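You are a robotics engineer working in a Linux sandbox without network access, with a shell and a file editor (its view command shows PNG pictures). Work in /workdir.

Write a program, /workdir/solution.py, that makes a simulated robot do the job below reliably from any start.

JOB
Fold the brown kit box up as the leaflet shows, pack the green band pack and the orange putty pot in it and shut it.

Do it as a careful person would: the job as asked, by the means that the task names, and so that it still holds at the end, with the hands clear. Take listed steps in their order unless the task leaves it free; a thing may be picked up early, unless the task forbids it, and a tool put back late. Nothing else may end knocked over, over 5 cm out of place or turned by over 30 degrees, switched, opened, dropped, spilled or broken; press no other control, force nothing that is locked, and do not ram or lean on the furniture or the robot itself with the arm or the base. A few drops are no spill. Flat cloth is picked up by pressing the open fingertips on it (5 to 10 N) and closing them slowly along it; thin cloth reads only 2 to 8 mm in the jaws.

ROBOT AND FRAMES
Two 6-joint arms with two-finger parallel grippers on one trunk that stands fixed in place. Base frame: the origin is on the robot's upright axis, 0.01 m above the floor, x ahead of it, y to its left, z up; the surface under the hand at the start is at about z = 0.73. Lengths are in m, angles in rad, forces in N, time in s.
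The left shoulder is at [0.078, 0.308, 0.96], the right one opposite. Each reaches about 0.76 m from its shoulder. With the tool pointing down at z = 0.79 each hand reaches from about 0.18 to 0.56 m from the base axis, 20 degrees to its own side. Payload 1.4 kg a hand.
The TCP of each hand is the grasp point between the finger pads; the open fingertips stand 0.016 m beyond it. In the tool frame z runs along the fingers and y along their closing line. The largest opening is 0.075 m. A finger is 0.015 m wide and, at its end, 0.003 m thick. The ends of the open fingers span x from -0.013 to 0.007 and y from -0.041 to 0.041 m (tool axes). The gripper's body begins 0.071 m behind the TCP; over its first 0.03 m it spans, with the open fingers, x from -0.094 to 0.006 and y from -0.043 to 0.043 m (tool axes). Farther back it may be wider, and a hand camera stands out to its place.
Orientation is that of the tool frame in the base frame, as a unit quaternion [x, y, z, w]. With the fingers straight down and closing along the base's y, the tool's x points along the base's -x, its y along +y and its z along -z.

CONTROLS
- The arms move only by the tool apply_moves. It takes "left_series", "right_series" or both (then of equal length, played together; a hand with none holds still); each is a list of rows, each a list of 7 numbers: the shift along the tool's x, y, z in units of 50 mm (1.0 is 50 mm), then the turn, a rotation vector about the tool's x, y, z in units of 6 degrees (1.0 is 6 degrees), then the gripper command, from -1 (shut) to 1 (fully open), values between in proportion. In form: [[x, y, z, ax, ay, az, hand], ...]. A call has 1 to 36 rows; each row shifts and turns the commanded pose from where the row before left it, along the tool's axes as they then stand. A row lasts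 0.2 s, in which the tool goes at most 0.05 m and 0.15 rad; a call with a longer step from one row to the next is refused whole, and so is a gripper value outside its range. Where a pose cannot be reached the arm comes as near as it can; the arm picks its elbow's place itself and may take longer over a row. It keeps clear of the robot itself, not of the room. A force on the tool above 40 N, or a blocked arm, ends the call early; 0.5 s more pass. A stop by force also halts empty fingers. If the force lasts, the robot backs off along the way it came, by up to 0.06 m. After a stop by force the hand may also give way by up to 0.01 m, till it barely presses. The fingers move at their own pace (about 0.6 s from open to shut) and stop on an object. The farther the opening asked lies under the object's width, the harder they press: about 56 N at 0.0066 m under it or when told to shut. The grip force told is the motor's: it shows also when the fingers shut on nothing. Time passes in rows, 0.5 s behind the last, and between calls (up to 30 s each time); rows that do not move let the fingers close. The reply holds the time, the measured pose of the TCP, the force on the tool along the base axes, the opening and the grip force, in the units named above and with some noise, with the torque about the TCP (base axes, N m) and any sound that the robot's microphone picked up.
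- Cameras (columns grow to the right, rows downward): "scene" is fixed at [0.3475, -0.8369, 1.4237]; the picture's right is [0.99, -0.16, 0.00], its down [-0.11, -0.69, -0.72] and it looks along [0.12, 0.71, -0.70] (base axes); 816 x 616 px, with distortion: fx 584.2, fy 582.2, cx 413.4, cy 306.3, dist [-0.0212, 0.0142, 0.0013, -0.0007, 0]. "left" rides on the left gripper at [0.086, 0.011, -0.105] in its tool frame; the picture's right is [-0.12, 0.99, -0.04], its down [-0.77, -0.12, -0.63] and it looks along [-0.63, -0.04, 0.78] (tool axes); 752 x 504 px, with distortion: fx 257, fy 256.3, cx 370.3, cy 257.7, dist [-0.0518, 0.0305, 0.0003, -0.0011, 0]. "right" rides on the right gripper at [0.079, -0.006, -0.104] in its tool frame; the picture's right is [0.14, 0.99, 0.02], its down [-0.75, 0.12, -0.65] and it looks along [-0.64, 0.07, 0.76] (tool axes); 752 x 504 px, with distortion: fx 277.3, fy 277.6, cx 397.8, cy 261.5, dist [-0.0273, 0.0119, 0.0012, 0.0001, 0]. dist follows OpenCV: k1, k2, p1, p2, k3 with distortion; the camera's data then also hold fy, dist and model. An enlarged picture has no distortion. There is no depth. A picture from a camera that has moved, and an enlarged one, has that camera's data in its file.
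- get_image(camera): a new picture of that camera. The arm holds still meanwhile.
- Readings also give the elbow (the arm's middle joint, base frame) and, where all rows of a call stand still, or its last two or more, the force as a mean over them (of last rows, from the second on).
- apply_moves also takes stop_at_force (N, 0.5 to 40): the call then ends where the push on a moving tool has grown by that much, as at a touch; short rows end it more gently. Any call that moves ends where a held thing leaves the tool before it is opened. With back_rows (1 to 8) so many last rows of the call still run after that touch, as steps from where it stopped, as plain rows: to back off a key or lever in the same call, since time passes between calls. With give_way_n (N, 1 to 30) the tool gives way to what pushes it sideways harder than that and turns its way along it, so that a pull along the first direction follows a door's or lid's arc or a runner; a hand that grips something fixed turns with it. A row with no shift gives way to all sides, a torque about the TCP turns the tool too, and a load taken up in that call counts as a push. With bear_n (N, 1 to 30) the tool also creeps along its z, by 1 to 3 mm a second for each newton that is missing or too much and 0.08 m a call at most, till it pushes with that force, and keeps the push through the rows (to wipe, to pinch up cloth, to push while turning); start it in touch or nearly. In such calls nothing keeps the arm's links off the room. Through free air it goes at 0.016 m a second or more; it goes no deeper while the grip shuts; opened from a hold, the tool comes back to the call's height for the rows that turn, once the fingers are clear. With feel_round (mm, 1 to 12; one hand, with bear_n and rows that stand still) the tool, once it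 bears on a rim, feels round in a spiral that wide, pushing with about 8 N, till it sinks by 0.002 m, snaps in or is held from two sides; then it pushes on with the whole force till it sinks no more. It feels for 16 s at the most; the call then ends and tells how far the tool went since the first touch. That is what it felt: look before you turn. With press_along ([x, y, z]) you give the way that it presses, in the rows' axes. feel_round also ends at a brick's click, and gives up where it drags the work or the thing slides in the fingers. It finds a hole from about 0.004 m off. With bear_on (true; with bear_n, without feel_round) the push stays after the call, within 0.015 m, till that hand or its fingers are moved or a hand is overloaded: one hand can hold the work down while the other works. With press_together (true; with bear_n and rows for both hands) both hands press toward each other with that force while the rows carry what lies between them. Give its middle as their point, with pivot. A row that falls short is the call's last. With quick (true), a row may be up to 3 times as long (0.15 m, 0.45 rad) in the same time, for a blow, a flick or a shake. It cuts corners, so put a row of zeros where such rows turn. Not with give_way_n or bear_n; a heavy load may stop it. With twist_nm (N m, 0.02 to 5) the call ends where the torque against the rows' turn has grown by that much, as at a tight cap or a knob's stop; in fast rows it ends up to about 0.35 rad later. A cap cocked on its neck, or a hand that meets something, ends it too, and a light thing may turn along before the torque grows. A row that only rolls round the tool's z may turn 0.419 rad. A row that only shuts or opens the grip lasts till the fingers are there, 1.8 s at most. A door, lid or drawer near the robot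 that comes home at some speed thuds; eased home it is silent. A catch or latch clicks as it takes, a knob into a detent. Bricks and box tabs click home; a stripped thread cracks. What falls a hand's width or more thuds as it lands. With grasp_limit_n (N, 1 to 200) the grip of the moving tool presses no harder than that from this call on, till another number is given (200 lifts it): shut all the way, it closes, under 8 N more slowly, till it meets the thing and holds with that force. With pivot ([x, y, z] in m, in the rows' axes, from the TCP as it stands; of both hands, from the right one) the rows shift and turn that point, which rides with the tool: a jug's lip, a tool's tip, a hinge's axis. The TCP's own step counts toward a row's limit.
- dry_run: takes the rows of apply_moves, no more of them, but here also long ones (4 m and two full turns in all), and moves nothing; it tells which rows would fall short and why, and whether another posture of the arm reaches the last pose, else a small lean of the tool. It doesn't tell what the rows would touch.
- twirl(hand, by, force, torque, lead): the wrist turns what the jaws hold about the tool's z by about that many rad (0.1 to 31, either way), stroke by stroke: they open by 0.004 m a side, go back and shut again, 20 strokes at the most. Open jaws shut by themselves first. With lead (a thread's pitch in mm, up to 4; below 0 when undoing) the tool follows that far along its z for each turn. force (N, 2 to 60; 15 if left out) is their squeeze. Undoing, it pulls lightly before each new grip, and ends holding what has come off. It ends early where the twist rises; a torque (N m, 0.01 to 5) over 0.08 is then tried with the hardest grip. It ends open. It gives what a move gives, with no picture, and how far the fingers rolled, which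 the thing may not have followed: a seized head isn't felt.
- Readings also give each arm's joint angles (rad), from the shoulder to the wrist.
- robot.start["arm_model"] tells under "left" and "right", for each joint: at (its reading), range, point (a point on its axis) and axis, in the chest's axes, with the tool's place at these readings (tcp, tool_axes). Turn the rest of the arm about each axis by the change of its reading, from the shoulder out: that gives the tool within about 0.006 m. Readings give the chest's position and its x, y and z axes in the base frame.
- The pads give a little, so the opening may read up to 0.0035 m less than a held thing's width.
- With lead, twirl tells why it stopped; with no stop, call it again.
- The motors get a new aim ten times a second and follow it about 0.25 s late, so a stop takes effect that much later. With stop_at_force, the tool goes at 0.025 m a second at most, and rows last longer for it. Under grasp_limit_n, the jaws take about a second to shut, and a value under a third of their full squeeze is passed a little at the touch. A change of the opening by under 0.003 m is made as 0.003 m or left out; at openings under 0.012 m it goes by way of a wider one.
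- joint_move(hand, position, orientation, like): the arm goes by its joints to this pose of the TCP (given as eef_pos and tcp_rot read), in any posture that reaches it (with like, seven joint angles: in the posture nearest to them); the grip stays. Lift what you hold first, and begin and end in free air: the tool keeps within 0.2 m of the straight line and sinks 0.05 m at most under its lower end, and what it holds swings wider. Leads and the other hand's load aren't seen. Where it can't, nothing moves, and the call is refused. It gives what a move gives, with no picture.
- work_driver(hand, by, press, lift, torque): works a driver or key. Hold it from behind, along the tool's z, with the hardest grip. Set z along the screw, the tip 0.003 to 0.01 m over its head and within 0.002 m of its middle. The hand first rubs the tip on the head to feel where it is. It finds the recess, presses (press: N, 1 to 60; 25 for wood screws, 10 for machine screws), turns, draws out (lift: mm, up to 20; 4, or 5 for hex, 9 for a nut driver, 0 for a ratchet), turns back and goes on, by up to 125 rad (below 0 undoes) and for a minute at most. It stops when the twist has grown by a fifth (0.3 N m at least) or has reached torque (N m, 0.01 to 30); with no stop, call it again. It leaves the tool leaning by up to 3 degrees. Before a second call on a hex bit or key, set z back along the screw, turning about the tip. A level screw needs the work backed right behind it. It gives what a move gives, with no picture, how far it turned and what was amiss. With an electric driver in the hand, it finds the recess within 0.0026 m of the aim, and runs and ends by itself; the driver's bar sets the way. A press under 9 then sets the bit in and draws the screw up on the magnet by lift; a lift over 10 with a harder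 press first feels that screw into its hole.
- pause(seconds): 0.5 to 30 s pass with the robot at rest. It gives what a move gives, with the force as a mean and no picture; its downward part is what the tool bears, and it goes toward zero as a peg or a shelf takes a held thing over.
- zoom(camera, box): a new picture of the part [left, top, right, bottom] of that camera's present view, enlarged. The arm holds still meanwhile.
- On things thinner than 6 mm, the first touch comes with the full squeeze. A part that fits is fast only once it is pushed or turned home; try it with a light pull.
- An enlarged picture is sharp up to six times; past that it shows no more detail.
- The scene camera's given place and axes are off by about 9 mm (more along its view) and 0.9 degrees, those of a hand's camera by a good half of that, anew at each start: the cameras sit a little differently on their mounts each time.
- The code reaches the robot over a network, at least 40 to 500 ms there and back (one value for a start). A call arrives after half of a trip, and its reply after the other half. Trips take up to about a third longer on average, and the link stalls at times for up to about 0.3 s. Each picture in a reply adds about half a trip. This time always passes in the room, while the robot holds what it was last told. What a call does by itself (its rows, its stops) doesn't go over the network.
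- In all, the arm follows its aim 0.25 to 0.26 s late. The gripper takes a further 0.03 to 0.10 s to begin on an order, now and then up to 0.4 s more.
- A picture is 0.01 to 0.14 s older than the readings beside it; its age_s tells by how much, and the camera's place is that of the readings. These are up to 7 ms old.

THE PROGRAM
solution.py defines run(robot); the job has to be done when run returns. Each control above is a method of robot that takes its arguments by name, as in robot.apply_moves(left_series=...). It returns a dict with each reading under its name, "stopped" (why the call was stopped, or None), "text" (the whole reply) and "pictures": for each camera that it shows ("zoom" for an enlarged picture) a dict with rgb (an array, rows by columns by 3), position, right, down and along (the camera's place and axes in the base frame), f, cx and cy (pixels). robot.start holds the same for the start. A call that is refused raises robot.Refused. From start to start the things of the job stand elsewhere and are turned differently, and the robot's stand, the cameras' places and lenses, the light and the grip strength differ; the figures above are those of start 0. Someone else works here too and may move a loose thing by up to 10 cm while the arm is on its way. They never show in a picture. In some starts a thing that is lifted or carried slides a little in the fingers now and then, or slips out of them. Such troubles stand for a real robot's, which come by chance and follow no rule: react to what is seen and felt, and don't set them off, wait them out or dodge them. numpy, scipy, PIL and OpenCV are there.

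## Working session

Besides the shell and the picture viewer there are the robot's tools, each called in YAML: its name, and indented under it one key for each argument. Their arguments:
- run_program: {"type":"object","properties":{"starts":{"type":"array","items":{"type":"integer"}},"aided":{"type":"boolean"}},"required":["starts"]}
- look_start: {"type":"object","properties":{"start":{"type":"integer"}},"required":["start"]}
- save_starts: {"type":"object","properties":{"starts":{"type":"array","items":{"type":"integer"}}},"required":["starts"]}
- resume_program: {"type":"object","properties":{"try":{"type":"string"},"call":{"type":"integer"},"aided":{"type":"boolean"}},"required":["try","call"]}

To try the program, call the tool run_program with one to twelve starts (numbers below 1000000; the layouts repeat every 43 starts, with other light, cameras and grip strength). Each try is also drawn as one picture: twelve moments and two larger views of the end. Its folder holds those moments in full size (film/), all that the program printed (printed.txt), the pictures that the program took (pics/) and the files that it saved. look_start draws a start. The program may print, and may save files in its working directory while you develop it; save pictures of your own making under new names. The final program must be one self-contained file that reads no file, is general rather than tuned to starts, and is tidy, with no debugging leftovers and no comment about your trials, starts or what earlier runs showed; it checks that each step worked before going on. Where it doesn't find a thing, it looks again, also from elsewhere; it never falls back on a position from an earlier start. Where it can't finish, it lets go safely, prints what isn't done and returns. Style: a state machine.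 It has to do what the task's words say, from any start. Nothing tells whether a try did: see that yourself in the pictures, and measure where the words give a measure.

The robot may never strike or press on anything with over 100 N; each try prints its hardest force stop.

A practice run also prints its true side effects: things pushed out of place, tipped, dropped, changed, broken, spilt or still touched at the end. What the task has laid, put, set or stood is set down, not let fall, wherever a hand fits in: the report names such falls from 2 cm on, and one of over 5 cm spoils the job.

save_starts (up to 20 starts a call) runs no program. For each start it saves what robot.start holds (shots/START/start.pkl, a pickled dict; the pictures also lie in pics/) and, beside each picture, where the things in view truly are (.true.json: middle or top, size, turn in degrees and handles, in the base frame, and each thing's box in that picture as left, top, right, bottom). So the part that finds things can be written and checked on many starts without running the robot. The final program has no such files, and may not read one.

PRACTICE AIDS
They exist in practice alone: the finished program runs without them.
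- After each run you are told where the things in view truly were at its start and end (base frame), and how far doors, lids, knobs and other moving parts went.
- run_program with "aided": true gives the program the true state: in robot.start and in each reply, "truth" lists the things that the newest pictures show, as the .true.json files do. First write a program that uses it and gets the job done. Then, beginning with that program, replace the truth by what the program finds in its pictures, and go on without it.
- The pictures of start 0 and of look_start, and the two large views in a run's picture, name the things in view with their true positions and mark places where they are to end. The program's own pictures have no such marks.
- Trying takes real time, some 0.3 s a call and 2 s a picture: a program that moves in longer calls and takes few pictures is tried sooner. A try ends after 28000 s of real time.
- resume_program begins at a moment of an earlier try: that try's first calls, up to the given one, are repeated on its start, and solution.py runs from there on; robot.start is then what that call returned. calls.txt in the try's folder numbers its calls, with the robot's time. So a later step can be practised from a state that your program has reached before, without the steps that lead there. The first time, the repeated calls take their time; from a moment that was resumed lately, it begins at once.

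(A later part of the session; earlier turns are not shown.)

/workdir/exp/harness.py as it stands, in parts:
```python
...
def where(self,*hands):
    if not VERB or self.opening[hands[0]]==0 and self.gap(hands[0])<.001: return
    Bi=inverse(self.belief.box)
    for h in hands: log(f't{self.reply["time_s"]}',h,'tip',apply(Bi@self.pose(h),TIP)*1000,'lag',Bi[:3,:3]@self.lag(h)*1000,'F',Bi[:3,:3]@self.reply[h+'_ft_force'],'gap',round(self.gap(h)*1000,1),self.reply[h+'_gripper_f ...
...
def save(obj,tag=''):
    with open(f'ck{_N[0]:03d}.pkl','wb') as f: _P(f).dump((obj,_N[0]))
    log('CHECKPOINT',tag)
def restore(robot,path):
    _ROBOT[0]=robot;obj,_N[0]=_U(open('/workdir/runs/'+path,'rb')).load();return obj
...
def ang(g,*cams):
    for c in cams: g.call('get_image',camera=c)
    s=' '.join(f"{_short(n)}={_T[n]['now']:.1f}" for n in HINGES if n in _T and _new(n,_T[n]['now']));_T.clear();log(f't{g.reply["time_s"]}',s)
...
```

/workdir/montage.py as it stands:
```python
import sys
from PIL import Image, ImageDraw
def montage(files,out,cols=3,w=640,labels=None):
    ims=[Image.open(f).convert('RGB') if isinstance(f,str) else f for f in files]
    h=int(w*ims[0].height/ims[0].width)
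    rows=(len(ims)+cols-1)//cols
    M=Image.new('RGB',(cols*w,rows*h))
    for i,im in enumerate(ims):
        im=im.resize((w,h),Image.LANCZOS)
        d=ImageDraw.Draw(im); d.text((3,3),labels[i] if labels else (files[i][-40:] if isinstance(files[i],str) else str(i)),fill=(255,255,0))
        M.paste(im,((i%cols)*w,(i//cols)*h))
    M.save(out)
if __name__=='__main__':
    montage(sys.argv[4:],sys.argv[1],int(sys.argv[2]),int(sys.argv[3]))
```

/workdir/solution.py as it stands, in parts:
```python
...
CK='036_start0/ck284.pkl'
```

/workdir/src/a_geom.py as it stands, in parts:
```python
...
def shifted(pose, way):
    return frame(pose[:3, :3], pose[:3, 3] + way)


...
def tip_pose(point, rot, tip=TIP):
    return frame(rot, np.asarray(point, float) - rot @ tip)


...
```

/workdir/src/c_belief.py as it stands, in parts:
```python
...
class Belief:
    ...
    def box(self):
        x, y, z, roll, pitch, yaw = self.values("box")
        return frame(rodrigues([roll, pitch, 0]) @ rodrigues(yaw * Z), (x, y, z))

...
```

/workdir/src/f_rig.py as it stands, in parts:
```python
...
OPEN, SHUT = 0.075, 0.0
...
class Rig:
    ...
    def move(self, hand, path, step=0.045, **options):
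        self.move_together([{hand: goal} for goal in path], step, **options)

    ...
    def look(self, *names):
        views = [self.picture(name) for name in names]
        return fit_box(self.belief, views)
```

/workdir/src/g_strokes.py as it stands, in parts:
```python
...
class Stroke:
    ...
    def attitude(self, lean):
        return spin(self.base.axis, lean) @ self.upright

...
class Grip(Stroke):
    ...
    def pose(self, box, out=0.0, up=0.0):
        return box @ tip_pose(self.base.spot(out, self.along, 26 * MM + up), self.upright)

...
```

resume_program:
  try: "036_start0"
  call: 284
  aided: true

```text
start 0: the program ran to its end; ended at 590 s after 55 calls; force stops 0; side effects: kit box front is still touched; kit box inner is still touched; picture: runs/048_start0/film.png
truly, at the start (base frame, m): brown kit box middle [0.387, -0.178, 0.732], turned -168.0 degrees; green band pack middle [0.556, 0.026, 0.749], turned 94.0 degrees; brown kit box inside top [0.388, -0.18, 0.733], turned -168.0 degrees; orange putty pot middle [0.591, -0.101, 0.752], turned 96.0 degrees; blue lead middle [0.452, 0.393, 0.743]; brown kit box right side middle [0.272, -0.202, 0.732], turned to -0.0 degrees (shut 90.0, open 0.0); red lead middle [0.452, 0.361, 0.743]; brown kit box back wall middle [0.409, -0.284, 0.732], turned to 0.0 degrees (shut 90.0, open 0.0); brown kit box right back ear middle [0.294, -0.307, 0.732], turned to -0.0 degrees (shut 90.0, open 0.0); black lead middle [0.453, 0.33, 0.743]; brown kit box front wall middle [0.366, -0.072, 0.732], turned to 0.1 degrees (shut 90.0, open 0.0); brown kit box right front ear middle [0.25, -0.097, 0.732], turned to 0.1 degrees (shut 90.0, open 0.0); blue plug middle [0.223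, 0.39, 0.747], turned 90.0 degrees; red plug middle [0.224, 0.359, 0.747], turned -88.0 degrees; yellow lead middle [0.453, 0.299, 0.743]; brown kit box wall top middle [0.36, -0.043, 0.732], turned to 0.0 degrees (shut 90.0, open 0.0)
truly, at the end (base frame, m): brown kit box middle [0.404, -0.147, 0.732], turned -168.0 degrees; green band pack middle [0.556, 0.026, 0.749], turned 94.0 degrees; brown kit box inside top [0.404, -0.149, 0.733], turned -168.0 degrees; orange putty pot middle [0.591, -0.101, 0.752], turned 96.0 degrees; brown kit box inner wall middle [0.39, -0.082, 0.763], turned to 84.8 degrees (shut 90.0, open 0.0); brown kit box wall top middle [0.387, -0.069, 0.786], turned to 74.0 degrees (shut 90.0, open 0.0); brown kit box front wall middle [0.386, -0.067, 0.758], turned to 88.4 degrees (shut 90.0, open 0.0); brown kit box right front ear middle [0.325, -0.084, 0.759], turned to 89.5 degrees (shut 90.0, open 0.0); brown kit box left side middle [0.494, -0.128, 0.758], turned to 88.1 degrees (shut 90.0, open 0.0); brown kit box right side middle [0.313, -0.167, 0.758], turned to 88.1 degrees (shut 90.0, open 0.0); brown kit box left back ear middle [0.485, -0.219, 0.759], turned to 71.7 degrees (shut 90.0, open 0.0); brown kit box right back ear middle [0.359, -0.246, 0.759], turned to 72.5 degrees (shut 90.0, open 0.0); kit goods board middle [0.57, -0.02, 0.735], turned -80.0 degrees; brown kit box back wall middle [0.426, -0.253, 0.732], turned to -0.0 degrees (shut 90.0, open 0.0); suction unit middle [0.324, 0.179, 0.789], turned -179.0 degrees; brown kit box right lid wing middle [0.343, -0.38, 0.732], turned to 0.0 degrees (shut 90.0, open 0.0)
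truly, parts that move: brown kit box right side turns from 90 (shut) to 0 (open) degrees: -0 at the start, -0 to 89.3 on the way, 88.1 at the end; brown kit box back wall turns from 90 (shut) to 0 (open) degrees: 0 at the start, -2.2 to 0 on the way, -0 at the end; brown kit box right back ear turns from 90 (shut) to 0 (open) degrees: -0 at the start, -0 to 72.6 on the way, 72.5 at the end; brown kit box front wall turns from 90 (shut) to 0 (open) degrees: 0.1 at the start, 0.1 to 94.3 on the way, 88.4 at the end; brown kit box right front ear turns from 90 (shut) to 0 (open) degrees: 0.1 at the start, 0.1 to 116.2 on the way, 89.5 at the end; brown kit box wall top turns from 90 (shut) to 0 (open) degrees: 0 at the start, 0 to 91.8 on the way, 74 at the end; brown kit box inner wall turns from 90 (shut) to 0 (open) degrees: 8 at the start, 8 to 107.7 on the way, 84.8 at the end; brown kit box left back ear turns from 90 (shut) to 0 (open) degrees: 71.9 at the start, 71.7 to 71.9 on the way, 71.7 at the end
```

```bash
cd /workdir && ./L
```

```text
/workdir/runs/048_start0
#284 roomiest 9.5 9 Clasp left inner at13 f1 p0 l28 g0 Hold right [-58 76] lean [-17 -9] x [-0.3 1]
#284 roomiest 10.2 3 Roll left inner at13 f1 p0 g0 Hold right [-1 -65] lean [-24 -12] x [-0.9 0]
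#286 fit l128/129 box [385 -152 735] 11.4 d [-15 -2 3] -1 front=40/40 rim=25/25 inner=8/8 near=75/74 nfe=77/77 nbe=73/73 far=75/74 ffe=82/81 fbe=72/72
#290 t527.0 left tip [15.5 84.5 72.9] lag [2 -2.1 5.3] F [1 1.9 5] gap 56.6 0.5 tilt [-0.4 10.8] front=78.1 rim=49.2 inner=18.7 nfe=87.7 ffe=86.8
#292 drive 162 160 4 3 | 172 170 3.7 5 | 182 176 3.4 7 | 188 179 4.3 6 | 191 180 6.1 6 | 192 181 8.5 5 | 193 183 10.9 4 | 195 185 13.0 3 front=93.6 rim=42.1 inner=45.6 near=81.1 nfe=116.1 far=81.2 ffe=114.5
#301 t538.4 left tip [14.8 76.8 68] lag [1.9 -1.3 -1.2] F [4.4 -5.6 -0.3] gap 60.4 0.0 tilt [-0 11.7] front=83.6 inner=32.5 nfe=88.1 ffe=88.1
#303 drive 162 159 4 3 | 171 168 4.0 3 | 180 176 4.0 3 | 188 184 4.3 2 | 196 189 4.6 3 | 201 194 5.8 2 | 206 199 7.0 1 | 211 214 8.2 4 | 226 222 6.4 4 | 234 227 6.7 4 | 239 234 7.9 4 | 246 242 8.5 4 front=89.0 inner=107.7 near=85.8 far=85.8
#316 t554.2 left tip [13.2 71 27.3] lag [0.4 0 1] F [3.9 -2.7 -0.4] gap 27.4 3.2 tilt [0.1 26.2] rim=44.9 inner=100.1
#317 CHECKPOINT 
#320 fit r89/91 box [388 -148 735] 11.7 d [-11 2 3] 0 
#323 [-61.8 76.1 57.1] 13.3 
#325 [-64.6 79.6 54.8] 22.5 rim=50.2 inner=96.5
#327 [-69.4 77.7 50.8] 22.4 
#329 [-72.4 77.3 47] 31.7 rim=73.4 inner=74.7 back=-2.2 rim=91.8 inner=70.0 near=89.3 far=89.3 rim=76.2 back=-0.0
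#336 t588.1 left tip [16.7 62.7 26.9] lag [4 -14.6 7.5] F [-4.2 5.2 5.2] gap 13.7 21.1 tilt [-0.3 6.5] inner=91.1
#338 t589.6 left tip [13.5 70.7 24] lag [0.7 -6.4 4] F [-4.2 7.2 1.7] gap 17.9 0.3 tilt [0.3 4.6] inner=85.8
#339 CHECKPOINT 12
```

```bash
cd /workdir && python3 montage.py tmp/m.png 2 750 $(ls runs/048_start0/pics/*.png | tail -4); python3 - <<'E'
import json,glob
for f in sorted(glob.glob('/workdir/runs/048_start0/pics/*'))[-4:]: print(f)
E
tail -8 runs/048_start0/calls.txt | cut -c1-200
```

```text
/workdir/runs/048_start0/pics/386_left.json
/workdir/runs/048_start0/pics/386_left.png
/workdir/runs/048_start0/pics/388_left.json
/workdir/runs/048_start0/pics/388_left.png
332 575.6 s get_image
333 578.6 s apply_moves
334 578.8 s get_image
335 585.4 s apply_moves
336 588.1 s apply_moves
337 588.2 s get_image
338 589.6 s apply_moves
339 589.8 s get_image
```

View /workdir/tmp/m.png

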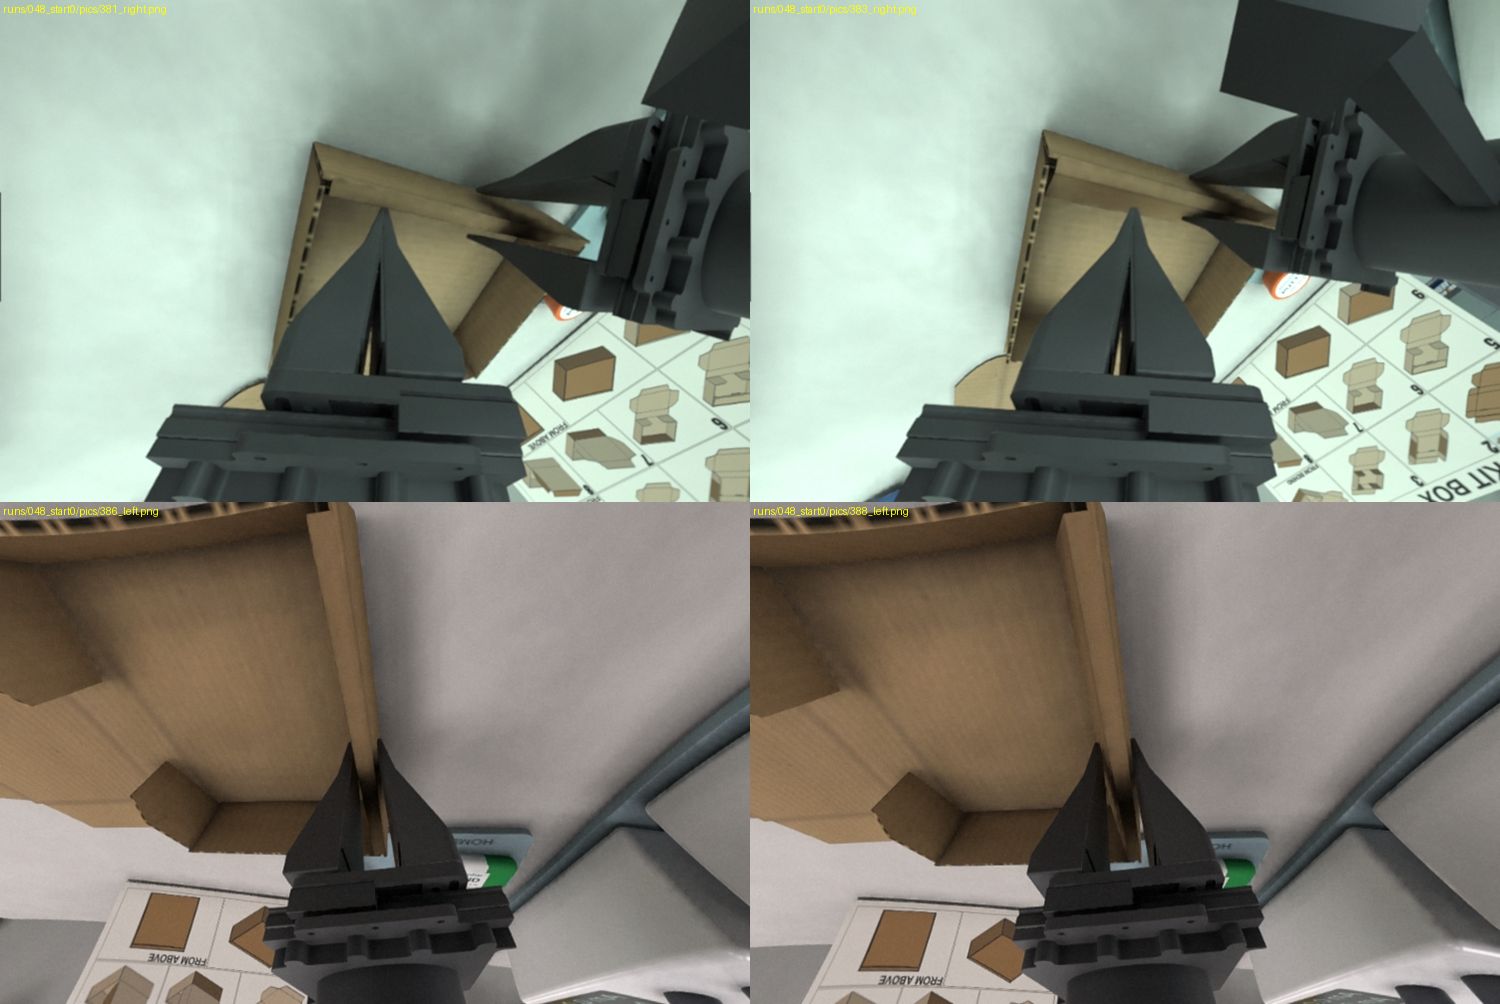

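```bash
cd /workdir && cat > exp/e17.py <<'E'
def main(robot):
    g=restore(robot,CK);h='left';b=g.belief;c=g.clasp;g.look(h)
    g.move(h,[(b.box@tip_pose((c.along,.076,z),c.attitude(3)),.02) for z in(.02,.005)],.01);g.where(h);ang(g,h)
    for f in(8,15,30,50):
        g.heard='';g.move(h,[SHUT,SHUT],grasp_limit_n=f);g.where(h);ang(g,h)
        if 'click' in g.heard: break
    g.move(h,[.025,.025],grasp_limit_n=200);ang(g,h)
    if 'click' in g.heard:
        g.move(h,[shifted(g.pose(h),.08*Z)],.02);g.look(h);save(g)
E
./mk exp/e17.py 048_start0/ck339.pkl
```

```text
(no output)
```

resume_program:
  try: "048_start0"
  call: 339
  aided: true

```text
start 0: the program ran to its end; ended at 600 s after 13 calls; force stops 0; side effects: kit box is still touched; kit box inner is still touched; picture: runs/049_start0/film.png
truly, at the start (base frame, m): brown kit box middle [0.387, -0.178, 0.732], turned -168.0 degrees; green band pack middle [0.556, 0.026, 0.749], turned 94.0 degrees; brown kit box inside top [0.388, -0.18, 0.733], turned -168.0 degrees; orange putty pot middle [0.591, -0.101, 0.752], turned 96.0 degrees; blue lead middle [0.452, 0.393, 0.743]; brown kit box right side middle [0.272, -0.202, 0.732], turned to -0.0 degrees (shut 90.0, open 0.0); red lead middle [0.452, 0.361, 0.743]; brown kit box back wall middle [0.409, -0.284, 0.732], turned to 0.0 degrees (shut 90.0, open 0.0); brown kit box right back ear middle [0.294, -0.307, 0.732], turned to -0.0 degrees (shut 90.0, open 0.0); black lead middle [0.453, 0.33, 0.743]; brown kit box front wall middle [0.366, -0.072, 0.732], turned to 0.1 degrees (shut 90.0, open 0.0); brown kit box right front ear middle [0.25, -0.097, 0.732], turned to 0.1 degrees (shut 90.0, open 0.0); blue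 plug middle [0.223, 0.39, 0.747], turned 90.0 degrees; red plug middle [0.224, 0.359, 0.747], turned -88.0 degrees; yellow lead middle [0.453, 0.299, 0.743]; brown kit box wall top middle [0.36, -0.043, 0.732], turned to 0.0 degrees (shut 90.0, open 0.0)
truly, at the end (base frame, m): brown kit box middle [0.396, -0.136, 0.732], turned -167.0 degrees; green band pack middle [0.556, 0.026, 0.749], turned 94.0 degrees; brown kit box inside top [0.396, -0.138, 0.733], turned -167.0 degrees; orange putty pot middle [0.591, -0.101, 0.752], turned 96.0 degrees; brown kit box front wall middle [0.378, -0.057, 0.758], turned to 89.9 degrees (shut 90.0, open 0.0); brown kit box inner wall middle [0.379, -0.063, 0.761], turned to 108.6 degrees (shut 90.0, open 0.0); brown kit box wall top middle [0.379, -0.06, 0.786], turned to 71.6 degrees (shut 90.0, open 0.0); brown kit box right front ear middle [0.317, -0.074, 0.759], turned to 89.6 degrees (shut 90.0, open 0.0); brown kit box left side middle [0.486, -0.116, 0.758], turned to 88.4 degrees (shut 90.0, open 0.0); brown kit box right side middle [0.306, -0.157, 0.758], turned to 88.4 degrees (shut 90.0, open 0.0); brown kit box left back ear middle [0.478, -0.208, 0.759], turned to 71.5 degrees (shut 90.0, open 0.0); brown kit box right back ear middle [0.352, -0.235, 0.759], turned to 72.3 degrees (shut 90.0, open 0.0); kit goods board middle [0.57, -0.02, 0.735], turned -80.0 degrees; brown kit box back wall middle [0.419, -0.242, 0.732], turned to 0.0 degrees (shut 90.0, open 0.0); suction unit middle [0.324, 0.179, 0.789], turned -179.0 degrees; brown kit box right lid wing middle [0.338, -0.369, 0.732], turned to 0.0 degrees (shut 90.0, open 0.0)
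truly, parts that move: brown kit box right side turns from 90 (shut) to 0 (open) degrees: -0 at the start, -0 to 89.3 on the way, 88.4 at the end; brown kit box back wall turns from 90 (shut) to 0 (open) degrees: 0 at the start, -2.2 to 0 on the way, 0 at the end; brown kit box right back ear turns from 90 (shut) to 0 (open) degrees: -0 at the start, -0 to 72.6 on the way, 72.3 at the end; brown kit box front wall turns from 90 (shut) to 0 (open) degrees: 0.1 at the start, 0.1 to 94.3 on the way, 89.9 at the end; brown kit box right front ear turns from 90 (shut) to 0 (open) degrees: 0.1 at the start, 0.1 to 116.2 on the way, 89.6 at the end; brown kit box wall top turns from 90 (shut) to 0 (open) degrees: 0 at the start, 0 to 91.8 on the way, 71.6 at the end; brown kit box inner wall turns from 90 (shut) to 0 (open) degrees: 8 at the start, 8 to 109.8 on the way, 108.6 at the end; brown kit box left back ear turns from 90 (shut) to 0 (open) degrees: 71.9 at the start, 71.5 to 71.9 on the way, 71.5 at the end
```

```bash
cd /workdir && ./L
```

```text
/workdir/runs/049_start0
#340 fit l94/94 box [390 -150 735] 11.4 d [-14 -2 3] -1 front=88/89 rim=75/75 inner=88/88 near=88/88 nfe=90/90 nbe=73/72 far=88/88 ffe=90/90 fbe=72/72
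#341 t592.9 left tip [-1.9 88.7 -4] lag [9.3 -23.1 21.5] F [8 -3.2 27.2] gap 19.0 6.2 tilt [4.2 -3.9] inner=94.2
#343 t594.2 left tip [-1.9 88.7 -4] lag [9.3 -23.1 21.5] F [7.2 -3.1 26.3] gap 19.0 6.2 tilt [4.2 -3.9] 
#345 t595.5 left tip [-2.1 88.7 -5.2] lag [9 -23 20.2] F [3.6 1.8 26] gap 18.6 13.7 tilt [4.4 -4.1] inner=96.9
#347 t596.9 left tip [-1.8 91.2 -4.2] lag [9.3 -20.5 21.1] F [7.1 -2.6 26] gap 12.5 17.1 tilt [4.2 -4.6] rim=68.6 inner=109.7
#349 t598.2 left tip [-2.1 93.1 -4.8] lag [8.9 -18.5 20.3] F [3.2 4.2 27.2] gap 9.1 55.9 tilt [4.4 -5.2]  rim=71.6
```

```bash
cd /workdir && ls && wc -l src/*.py exp/*.py && cat mk L ed.py
```

```text
L
__pycache__
dev.py
ed.py
exp
fake.py
last
mk
montage.py
old
pics
runs
shots
solution.py
src
start0
tmp
   210 src/a_geom.py
    72 src/b_box.py
   231 src/c_belief.py
   185 src/d_fit.py
   195 src/e_room.py
   176 src/f_rig.py
   237 src/g_strokes.py
   273 src/h_skills.py
    26 exp/e1.py
     6 exp/e10.py
    18 exp/e11.py
    37 exp/e12.py
     9 exp/e13.py
    17 exp/e14.py
    17 exp/e15.py
    13 exp/e16.py
     9 exp/e17.py
    32 exp/e2.py
    27 exp/e3.py
    19 exp/e4.py
    20 exp/e5.py
    21 exp/e6.py
    10 exp/e7.py
    20 exp/e8.py
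    13 exp/e9.py
     2 exp/fakehooks.py
    84 exp/harness.py
    21 exp/p0.py
    52 exp/rig0.py
  2052 total
#!/bin/bash
cd /workdir; cat src/[a-z]_*.py exp/harness.py $1 > solution.py; echo "CK='$2'" >> solution.py; python3 -m py_compile solution.py
#!/usr/bin/env python3
"""compact log: ./L [rundir-prefix] [from-call] [to-call]"""
import sys,glob,re
a=sys.argv[1:]
d=sorted(glob.glob('/workdir/runs/'+(a[0] if a and a[0]!='.' else '')+'*'))[-1]
lo=int(a[1]) if len(a)>1 else 0;hi=int(a[2]) if len(a)>2 else 1e9
out=[];n=0
for l in open(d+'/log.txt').read().split('\n'):
    m=re.match(r'#(\d+) (.*)',l)
    if m: n=int(m[1])
    if not lo<=n<=hi or 'Peer' in l or re.search(r' felt -?[01]\.',l) or re.match(r'\s*[~^]+$',l) or l.startswith('    '): continue
    l=re.sub(r'\s+',' ',l).replace('[ ','[').replace(' ]',']').replace('. ',' ').replace('.]',']')
    if m and re.match(r't[\d.]+ ?(\w+=|$)',m[2]) and out: out[-1]+=' '+' '.join(m[2].split()[1:])
    elif m and m[2].startswith('drive') and out and ' drive' in out[-1]: out[-1]+=' |'+m[2][5:]
    elif l.startswith(' File'): out[-1]+=' >'+l.split(' in ')[-1]+':'+l.split('line ')[1].split(',')[0]
    else: out.append(l[:260])
print(d);print('\n'.join(out))
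def sub(f,a,b,n=1):
    p='/workdir/'+(f if '/' in f else __import__('glob').glob(f'/workdir/src/{f}_*.py')[0][9:]);s=open(p).read()
    assert s.count(a)>=1 and (n==0 or s.count(a)==n),(f,s.count(a),a[:60]);open(p,'w').write(s.replace(a,b))
def span(f,a,z,b):
    """replace from the start of a up to (not including) z"""
    p='/workdir/'+(f if '/' in f else __import__('glob').glob(f'/workdir/src/{f}_*.py')[0][9:]);s=open(p).read()
    assert s.count(a)==1,(f,s.count(a),a[:60]);i=s.index(a);j=s.index(z,i+1) if z else len(s);open(p,'w').write(s[:i]+b+s[j:])
```

```bash
cd /workdir && cat src/a_geom.py src/b_box.py src/c_belief.py
```

```text
import functools
import itertools
import math

import cv2
import numpy as np
from scipy.spatial.transform import Rotation

# ----------------------------------------------------------------------------
# Geometry
# ----------------------------------------------------------------------------

MM = 0.001
X, Y, Z = np.eye(3)
IDENTITY = np.eye(4)


def frame(rot=None, pos=(0, 0, 0)):
    out = IDENTITY.copy()
    if rot is not None:
        out[:3, :3] = rot
    out[:3, 3] = pos
    return out


def rodrigues(vec):
    return cv2.Rodrigues(np.asarray(vec, float))[0]


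def rotvec(rot):
    return Rotation.from_matrix(rot).as_rotvec()


def spin(axis, degrees):
    return rodrigues(np.asarray(axis, float) * np.radians(degrees))


def cross(a, b):
    return a[..., [1, 2, 0]] * b[..., [2, 0, 1]] - a[..., [2, 0, 1]] * b[..., [1, 2, 0]]


def pivot(point, axis):
    """The constant, cosine and sine terms of a turn about an axis through a point."""
    full, quarter, half = (frame(rot, point - rot @ point) for rot in (spin(axis, a) for a in (0, 90, 180)))
    return np.stack([full + half, full - half, 2 * quarter - full - half], -1) / 2


def turned(terms, radians):
    return terms @ (1.0, math.cos(radians), math.sin(radians))


def inverse(pose):
    return frame(pose[:3, :3].T, -pose[:3, :3].T @ pose[:3, 3])


def apply(pose, points):
    return np.asarray(points, float) @ pose[:3, :3].T + pose[:3, 3]


def unit(vec):
    return vec / (np.linalg.norm(vec, axis=-1, keepdims=True) + 1e-12)


def heading(degrees):
    return np.array([np.cos(np.radians(degrees)), np.sin(np.radians(degrees)), 0.0])


def shifted(pose, way):
    return frame(pose[:3, :3], pose[:3, 3] + way)


def blend(a, b, share):
    rot = a[:3, :3] @ rodrigues(rotvec(a[:3, :3].T @ b[:3, :3]) * share)
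    return frame(rot, a[:3, 3] + (b[:3, 3] - a[:3, 3]) * share)


# ----------------------------------------------------------------------------
# The arms
# ----------------------------------------------------------------------------

HANDS = ("left", "right")
DOWN = np.diag([-1.0, 1.0, -1.0])
TIP = np.array([0.001, 0.0, 0.016])
SHOULDER = {"left": np.array([0.06, 0.3, 0.96]), "right": np.array([0.06, -0.3, 0.96])}
JOINT_POINTS = np.array([[0, 0, 0], [0.02, 0, 0], [0.02, 0, 0.264], [0.265, 0, 0.324],
                         [0.339, 0, 0.324], [0.339, 0, 0.324]])
JOINT_AXES = np.array([Z, Y, Y, Y, Z, X])
JOINT_PIVOTS = [pivot(*joint) for joint in zip(JOINT_POINTS, JOINT_AXES)]
JOINT_LOW = np.array([-2.58, -1.536, -1.0, -1.536, -1.536, -2.059])
JOINT_HIGH = np.array([2.58, 2.059, 1.483, 1.536, 1.536, 2.059])
JOINT_USUAL = np.array([0, 0.5, 0.2, 0.7, 0, 0])
TOOL_AT_ZERO = frame(np.array([-Z, Y, X]).T, (0.5053, 0, 0.28))
WRIST = np.array([-0.044, 0, -0.1663])


def attitude(yaw, lean_to=0.0, lean=0.0):
    """Fingers down and turned by yaw, then the hand leant towards the heading lean_to."""
    return spin(heading(lean_to + 90), lean) @ spin(Z, yaw) @ DOWN


def tip_pose(point, rot, tip=TIP):
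    return frame(rot, np.asarray(point, float) - rot @ tip)


def lowest_tip(rot, y=0.0):
    """The point across a fingertip's flat end that meets the table first."""
    return np.array([0.0015 - 0.0055 * np.clip(rot[2, 0] * 20, -1, 1), y, TIP[2]])


def link_frames(hand, joints):
    out, pose = [], frame(None, SHOULDER[hand])
    for terms, angle in zip(JOINT_PIVOTS, joints):
        pose = pose @ turned(terms, angle)
        out.append(pose)
    return np.array(out)


def joint_lines(links):
    """A point on each joint's axis, and its direction."""
    points, axes = (np.einsum("nij,nj->ni", links[:, :3, :3], v) for v in (JOINT_POINTS, JOINT_AXES))
    return points + links[:, :3, 3], axes


def forward(hand, joints):
    return link_frames(hand, joints)[-1] @ TOOL_AT_ZERO


def solve_joints(hand, pose):
    """The joint angles for a tool pose, and their margin to the limits (below 0: out of reach)."""
    wrist = apply(pose, WRIST) - SHOULDER[hand]
    yaw = np.arctan2(wrist[1], wrist[0])
    rot = rodrigues(-yaw * Z) @ pose[:3, :3] @ TOOL_AT_ZERO[:3, :3].T
    pitch = np.arctan2(-rot[2, 0], rot[0, 0])
    swing = np.arcsin(np.clip(rot[1, 0], -1, 1))
    roll = np.arctan2(-rot[1, 2], rot[1, 1])
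    out = np.hypot(*wrist[:2]) - 0.02 - 0.074 * np.cos(pitch)
    up = wrist[2] + 0.074 * np.sin(pitch)
    upper, fore, span = 0.264, np.hypot(0.245, 0.06), np.hypot(out, up)
    cosine = (span ** 2 - upper ** 2 - fore ** 2) / (2 * upper * fore)
    bend = np.arccos(np.clip(cosine, -1, 1))
    shoulder = np.arctan2(out, up) - np.arctan2(fore * np.sin(bend), upper + fore * np.cos(bend))
    elbow = bend - np.arctan2(0.245, 0.06)
    joints = np.array([yaw, shoulder, elbow, pitch - shoulder - elbow, swing, roll])
    margin = min((joints - JOINT_LOW).min(), (JOINT_HIGH - joints).min(),
                 (upper + fore - 0.004 - span) * 10)
    return joints, margin


def within_reach(hand, pose):
    joints, margin = solve_joints(hand, pose)
    return pose if margin > 0.02 else forward(hand, np.clip(joints, JOINT_LOW + 0.02, JOINT_HIGH - 0.02))


def block(xs, ys, zs):
    return np.array([(x, y, z) for x in xs for y in ys for z in zs], float)


@functools.lru_cache(200)
def hand_parts(gap):
    """Convex pieces of a hand in its tool frame: the fingers from their tips, body and camera."""
    levels = [(16, -4, 3), (-9, -27, 7.5), (-33, -50, 17), (-54, -92, 22), (-63, -92, 22)]
    parts = [np.vstack([block((back, 7), (0, sign * thick), (z,)) * MM + sign * gap / 2 * Y
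                        for z, back, thick in pair])
             for pair in zip(levels, levels[1:]) for sign in (-1, 1)]
    parts.append(block((-94, 7), (-45, 45), (-63, -88)) * MM)
    for first in (0, 45):
        parts.append(np.array([heading(a) * 30 + (-44, 0, z)
                               for a in range(first, 360, 90) for z in (-88, -195)]) * MM)
    parts.append(block((-20, 80), (-12, 12), (-112, -126)) * MM)
    parts.append(np.array([(x, y, z) for y in (-22, 22) for x, z in
                           ((70, -116), (91, -95), (112, -116), (91, -137))]) * MM)
    return np.array(parts)


LINK_PARTS = [(1, block((-15, 55), (-35, 35), (20, 300)) * MM),
              (2, block((-15, 90), (-45, 45), (230, 355)) * MM),
              (2, block((60, 295), (-30, 30), (295, 353)) * MM),
              (3, block((237, 345), (-35, 35), (296, 375)) * MM),
              (3, block((309, 369), (-30, 30), (355, 415)) * MM)]
LINK_MASSES = [(1, 1.5, (0.02, 0, 0.13)), (2, 1.0, (0.14, 0, 0.32)), (3, 0.47, (0.32, 0, 0.38)),
               (4, 0.4, (0.34, 0, 0.33)), (5, 0.6, (0.42, 0, 0.32))]


def arm_parts(hand, pose, gap, joints=None):
    links = link_frames(hand, solve_joints(hand, pose)[0] if joints is None else joints)
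    return np.concatenate([apply(pose, hand_parts(gap)), [apply(links[i], p) for i, p in LINK_PARTS]])


def weight_torques(hand, joints):
    links = link_frames(hand, joints)
    points, axes = joint_lines(links)
    torques = np.zeros(6)
    for index, mass, centre in LINK_MASSES:
        lever = apply(links[index], centre) - points
        moment = 9.8 * mass * (lever[:, 0] * axes[:, 1] - lever[:, 1] * axes[:, 0])
        torques[:index + 1] += moment[:index + 1]
    return torques


PLATFORM = ((-0.1, 0.185), (-0.46, 0.46), (0.845, 0.895))
JOINT_STIFFNESS = np.array([290.0, 290, 270, 9.2, 9.2, 9.2])


def pressing(hand, pose, force, point=TIP):
    """The command under which the soft arm, held at this pose, pushes with this force."""
    joints = solve_joints(hand, pose)[0]
    links = link_frames(hand, joints)
    points, axes = joint_lines(links)
    torques = cross(axes, apply(pose, point) - points) @ force
    return forward(hand, joints + torques / JOINT_STIFFNESS) @ inverse(links[-1] @ TOOL_AT_ZERO) @ pose


# ----------------------------------------------------------------------------
# The box: origin in the middle of its floor, y to the front wall, x to the far side
# ----------------------------------------------------------------------------

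HALF_CARD = 1.5 * MM


class Panel:
    """A stiff panel of the blank: its hinge and its outline, in mm, as the blank lies flat."""

    def __init__(self, parent, hinge, outward, outline):
        self.parent = parent
        self.outward = np.asarray(outward, float)
        self.hinge = self.outward * hinge * MM
        self.axis = np.cross(self.outward, Z)
        points = np.array([(x, y, 0.0) for x, y in outline]) * MM
        area = np.cross(points, np.roll(points, -1, 0))[:, 2].sum()
        self.outline = points if area > 0 else points[::-1]
        self.length = ((points - self.hinge) @ self.outward).max()
        self.slab = block(*zip(points.min(0) - HALF_CARD * Z, points.max(0) + HALF_CARD * Z))
        self.hinge = self.hinge + self.axis * (self.slab.mean(0) @ self.axis)
        self.pivot = pivot(self.hinge, self.axis)

    def spot(self, out, along=0.0, up=0.0):
        """The point so far out from the hinge's middle, along the hinge and above the card's middle."""
        return self.hinge + out * self.outward + along * self.axis + up * Z


def make_panels():
    def mirrored(half):
        return half + [(-x, y) for x, y in half[::-1]]

    def flipped(points, sx, sy=1):
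        return [(sx * x, sy * y) for x, y in points]

    side = [(91.5, -78), (143.2, -78), (143.2, 78), (91.5, 78)]
    ear = [(94.6, 78), (141.5, 78), (141.5, 117), (131.4, 137), (94.6, 137)]
    wing = [(87.2, -140.7), (93.3, -140.9), (103.5, -147.5), (116, -161), (124.6, -174.7),
            (132.5, -190), (132.5, -263.5), (87.2, -281.5)]
    panels = {
        "floor": Panel(None, 0, Y, mirrored([(91.5, -81.5), (91.5, 81.5)])),
        "front": Panel("floor", 81.5, Y, mirrored([(91.3, 81.5), (91.3, 134.5)])),
        "rim": Panel("front", 134.5, Y, mirrored([(87.6, 134.5), (87.6, 141.4)])),
        "inner": Panel("rim", 141.4, Y, mirrored([(87.6, 141.4), (84.5, 189.8)])),
        "back": Panel("floor", 81.5, -Y, mirrored([(91.3, -81.5), (91.3, -134.6)])),
        "lid": Panel("back", 134.6, -Y, mirrored([(87.2, -134.6), (87.2, -287.3)])),
        "flap": Panel("lid", 287.3, -Y, mirrored([(83.3, -287.3), (71.3, -333)])),
    }
    for name, sx in (("near", -1), ("far", 1)):
        panels[name] = Panel("floor", 91.5, sx * X, flipped(side, sx))
        panels[name + " front ear"] = Panel(name, 78, Y, flipped(ear, sx))
        panels[name + " back ear"] = Panel(name, 78, -Y, flipped(ear, sx, -1))
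        panels[name + " wing"] = Panel("lid", 87.2, sx * X, flipped(wing, sx))
    return panels


PANELS = make_panels()
HINGES = [name for name in PANELS if name != "floor"]


def panel_frame(name, angles):
    """The move from a panel's place in the flat blank to its folded place."""
    if name == "floor":
        return IDENTITY
    panel = PANELS[name]
    return panel_frame(panel.parent, angles) @ turned(panel.pivot, math.radians(angles.get(name, 0.0)))


def panel_frames(angles):
    return {name: panel_frame(name, angles) for name in PANELS}


# ----------------------------------------------------------------------------
# What the robot believes: errors of arms and cameras, the box's place and its folds
# ----------------------------------------------------------------------------

def twist(values):
    return frame(rodrigues(values[3:]), values[:3])


def twist_columns(rot, point):
    """Base-frame twists of unit shifts along, and turns about, the axes rot through point."""
    out = np.zeros((6, 6))
    out[:3, :3] = out[3:, 3:] = rot
    out[:3, 3:] = np.cross(point, rot.T).T
    return out


class Belief:
    """One Gaussian over all that is not read exactly."""

    def __init__(self, start):
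        links = np.tile([0.001] * 3 + [0.005] * 3, (6, 1))
        links[:, 3:] += JOINT_AXES * np.array([0.012, 0.035, 0.04, 0.04, 0.02, 0.05])[:, None]
        links[0, :3] = 0.002
        spreads = {"box": [0.1, 0.1, 0.015, 0.001, 0.001, 1.0],
                   "angles": [0.3] * len(HINGES),
                   "scene": [0.006, 0.006, 0.015, 0.012, 0.012, 0.012]}
        self.mount = {}
        for hand in HANDS:
            spreads[hand + " links"] = links.ravel()
            spreads[hand + " sag"] = [1e-5, 0.002, 0.004, 0.008, 0.008, 1e-5]
            spreads[hand + " gain"] = [0.008, 0.012, 0.015, 0.012, 0.012, 0.008]
            spreads[hand] = [0.004, 0.004, 0.009, 0.008, 0.008, 0.008]
            model = start["arm_model"][hand]
            tool = frame(nearest_rotation(model["tool_axes"]), start[hand + "_eef_pos"])
            self.mount[hand] = inverse(tool) @ View(hand, start["pictures"][hand]).read
        self.part, at = {}, 0
        for name, values in spreads.items():
            self.part[name] = np.arange(at, at + len(values))
            at += len(values)
        self.mean = np.zeros(at)
        self.cov = np.diag(np.concatenate(list(spreads.values())) ** 2)

    def values(self, name):
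        return self.mean[self.part[name]]

    @property
    def box(self):
        x, y, z, roll, pitch, yaw = self.values("box")
        return frame(rodrigues([roll, pitch, 0]) @ rodrigues(yaw * Z), (x, y, z))

    @property
    def yaw(self):
        return np.degrees(self.values("box")[5])

    @property
    def angles(self):
        return dict(zip(HINGES, self.values("angles")))

    def index(self, hinge):
        return self.part["angles"][HINGES.index(hinge)]

    def doubt(self, hinge):
        return np.sqrt(self.cov[self.index(hinge), self.index(hinge)])

    def forget(self, index, value, spread):
        self.mean[index] = value
        self.cov[index, :] = self.cov[:, index] = 0
        self.cov[index, index] = spread ** 2

    def expect(self, hinge, degrees, spread):
        self.forget(self.index(hinge), degrees, spread)

    def expect_box(self, x, y, yaw, spread, turn):
        self.forget(0, x, spread)
        self.forget(1, y, spread)
        self.forget(5, np.radians(yaw), np.radians(turn))

    def loosen_box(self, spread, turn):
        self.expect_box(*self.box[:2, 3], self.yaw, spread, turn)

    def links(self, hand, read):
        """The true link frames when the tool is read at this pose."""
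        joints = solve_joints(hand, read)[0]
        joints = (joints + self.values(hand + " sag") * weight_torques(hand, joints)
                  + self.values(hand + " gain") * (joints - JOINT_USUAL))
        errors = self.values(hand + " links").reshape(6, 6)
        out, pose = [], frame(None, SHOULDER[hand])
        for point, axis, angle, error in zip(JOINT_POINTS, JOINT_AXES, joints, errors):
            rot = rodrigues(error[3:]) @ rodrigues(axis * angle)
            pose = pose @ frame(rot, point + error[:3] - rot @ point)
            out.append(pose)
        return out

    def true_pose(self, hand, read):
        solved = forward(hand, solve_joints(hand, read)[0])
        return self.links(hand, read)[-1] @ TOOL_AT_ZERO @ inverse(solved) @ read

    def read_pose(self, hand, true):
        """The reading at which the tool truly has this pose."""
        read = true
        for _ in range(3):
            read = read @ inverse(self.true_pose(hand, read)) @ true
        return read

    def tool_slopes(self, hand, read):
        """The tool's base-frame twist per unit of each unknown."""
        slopes = np.zeros((6, len(self.mean)))
        columns = [twist_columns(link[:3, :3], apply(link, point))
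                   for link, point in zip(self.links(hand, read), JOINT_POINTS)]
        slopes[:, self.part[hand + " links"]] = np.hstack(columns)
        about_axes = np.array([c[:, 3:] @ a for c, a in zip(columns, JOINT_AXES)]).T
        joints = solve_joints(hand, read)[0]
        slopes[:, self.part[hand + " sag"]] = about_axes * weight_torques(hand, joints)
        slopes[:, self.part[hand + " gain"]] = about_axes * (joints - JOINT_USUAL)
        return slopes

    def camera(self, view):
        """A view's true camera pose, and its base-frame twist per unit of each unknown."""
        if view.name == "scene":
            pose, slopes = view.read, np.zeros((6, len(self.mean)))
        else:
            read = view.read @ inverse(self.mount[view.name])
            pose = self.true_pose(view.name, read) @ self.mount[view.name]
            slopes = self.tool_slopes(view.name, read)
        pose = pose @ twist(self.values(view.name))
        slopes[:, self.part[view.name]] = twist_columns(pose[:3, :3], pose[:3, 3])
        return pose, slopes

    def measure(self, slopes, misses, noise):
        slopes = np.atleast_2d(slopes)
        spread = slopes @ self.cov @ slopes.T + np.eye(len(slopes)) * noise ** 2
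        gain = self.cov @ slopes.T @ np.linalg.inv(spread)
        self.mean = self.mean + gain @ np.atleast_1d(misses)
        self.cov = self.cov - gain @ spread @ gain.T


# ----------------------------------------------------------------------------
# Pictures
# ----------------------------------------------------------------------------

def nearest_rotation(axes):
    left, _, right = np.linalg.svd(np.array(axes, float).T)
    return left @ right


class View:
    """A picture with its camera's data."""

    def __init__(self, name, picture):
        self.name = name
        self.rgb = np.asarray(picture["rgb"])
        self.size = np.array(self.rgb.shape[1::-1])
        self.read = frame(nearest_rotation([picture[k] for k in ("right", "down", "along")]),
                          picture["position"])
        self.focal = np.array([picture["f"], picture.get("fy", picture["f"])])
        self.centre = np.array([picture["cx"], picture["cy"]])
        self.dist = np.array(picture.get("dist", np.zeros(5)), float)
        self.smooth = cv2.GaussianBlur(self.rgb.astype(np.float32), (0, 0), 0.8) + 8
        self.hidden = np.zeros(self.rgb.shape[:2], np.uint8)

    def pixels(self, points):
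        """Pixels of points given in the camera's frame."""
        xy = np.clip(points[..., :2] / np.maximum(points[..., 2:], 1e-3), -50, 50)
        x, y = xy[..., 0], xy[..., 1]
        r2 = np.minimum(x * x + y * y, 4.0)
        k1, k2, p1, p2, k3 = self.dist
        gain = 1 + r2 * (k1 + r2 * (k2 + r2 * k3))
        bent = np.stack([x * gain + 2 * p1 * x * y + p2 * (r2 + 2 * x * x),
                         y * gain + p1 * (r2 + 2 * y * y) + 2 * p2 * x * y], -1)
        return bent * self.focal + self.centre

    def inside(self, pixels, border=3):
        return ((pixels > border) & (pixels < self.size - 1 - border)).all(-1)

    def hide(self, parts):
        """Marks the pixels covered by convex parts, given in the camera's frame."""
        for part in parts:
            shares = np.linspace(0, 1, 5)[:, None, None, None]
            points = (part[:, None] * shares + part[None] * (1 - shares)).reshape(-1, 3)
            points = points[points[:, 2] > 0.02]
            if len(points) > 3:
                hull = cv2.convexHull(self.pixels(points).astype(np.int32))
                cv2.fillConvexPoly(self.hidden, hull, 1)
        self.hidden = cv2.dilate(self.hidden, np.ones((9, 9), np.uint8))


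def sample(image, pixels):
    flat = np.clip(pixels.reshape(-1, pixels.shape[-2], 2), -9, 9999).astype(np.float32)
    values = cv2.remap(image, flat, None, cv2.INTER_LINEAR, borderMode=cv2.BORDER_REPLICATE)
    return values.reshape(pixels.shape[:-1] + image.shape[2:])


def find_fingertips(belief, hand, views):
    """Corrects a hand camera's mount by where it sees its own open fingertips."""
    view = views[0]
    grey = np.median([v.smooth[..., :2].mean(2) / np.percentile(v.smooth[..., :2], 70)
                      for v in views], 0).astype(np.float32)
    corners = np.array([[6.3, -39, 15.4], [6.3, 39, 15.4]]) * MM

    def project(points, change=np.zeros(6)):
        mount = belief.mount[hand] @ twist(belief.values(hand) + change)
        return view.pixels(apply(inverse(mount), points))

    found = []
    for corner in corners:
        at = project(corner)
        up = unit(at - project(corner - 0.01 * Z + np.sign(corner[1]) * 0.001 * Y))
        across = np.array([-up[1], up[0]])
        steps = np.arange(-45, 45, 0.25)
        patch = sample(grey, at - steps[:, None, None] * up + steps[None, :, None] * across)
        limit = (np.percentile(patch[-100:], 8) + np.percentile(patch[:100], 30)) / 2
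        labels = cv2.connectedComponents((patch < limit).astype(np.uint8))[1]
        counts = np.bincount(labels[-20:].ravel())[1:]
        if not counts.any():
            return False
        rows, columns = np.nonzero(labels == 1 + counts.argmax())
        top = rows.min()
        if top == 0:
            return False
        found.append(at - steps[top] * up + steps[columns[rows < top + 8]].mean() * across)
    prior = belief.mean.copy(), belief.cov.copy()
    for _ in range(3):
        slopes = np.zeros((4, len(belief.mean)))
        slopes[:, belief.part[hand]] = np.array(
            [(project(corners, d * 1e-5) - project(corners)).ravel() * 1e5 for d in np.eye(6)]).T
        misses = (np.array(found) - project(corners)).ravel() + slopes @ (belief.mean - prior[0])
        belief.mean, belief.cov = prior
        belief.measure(slopes, misses, 0.5)
    return True
```

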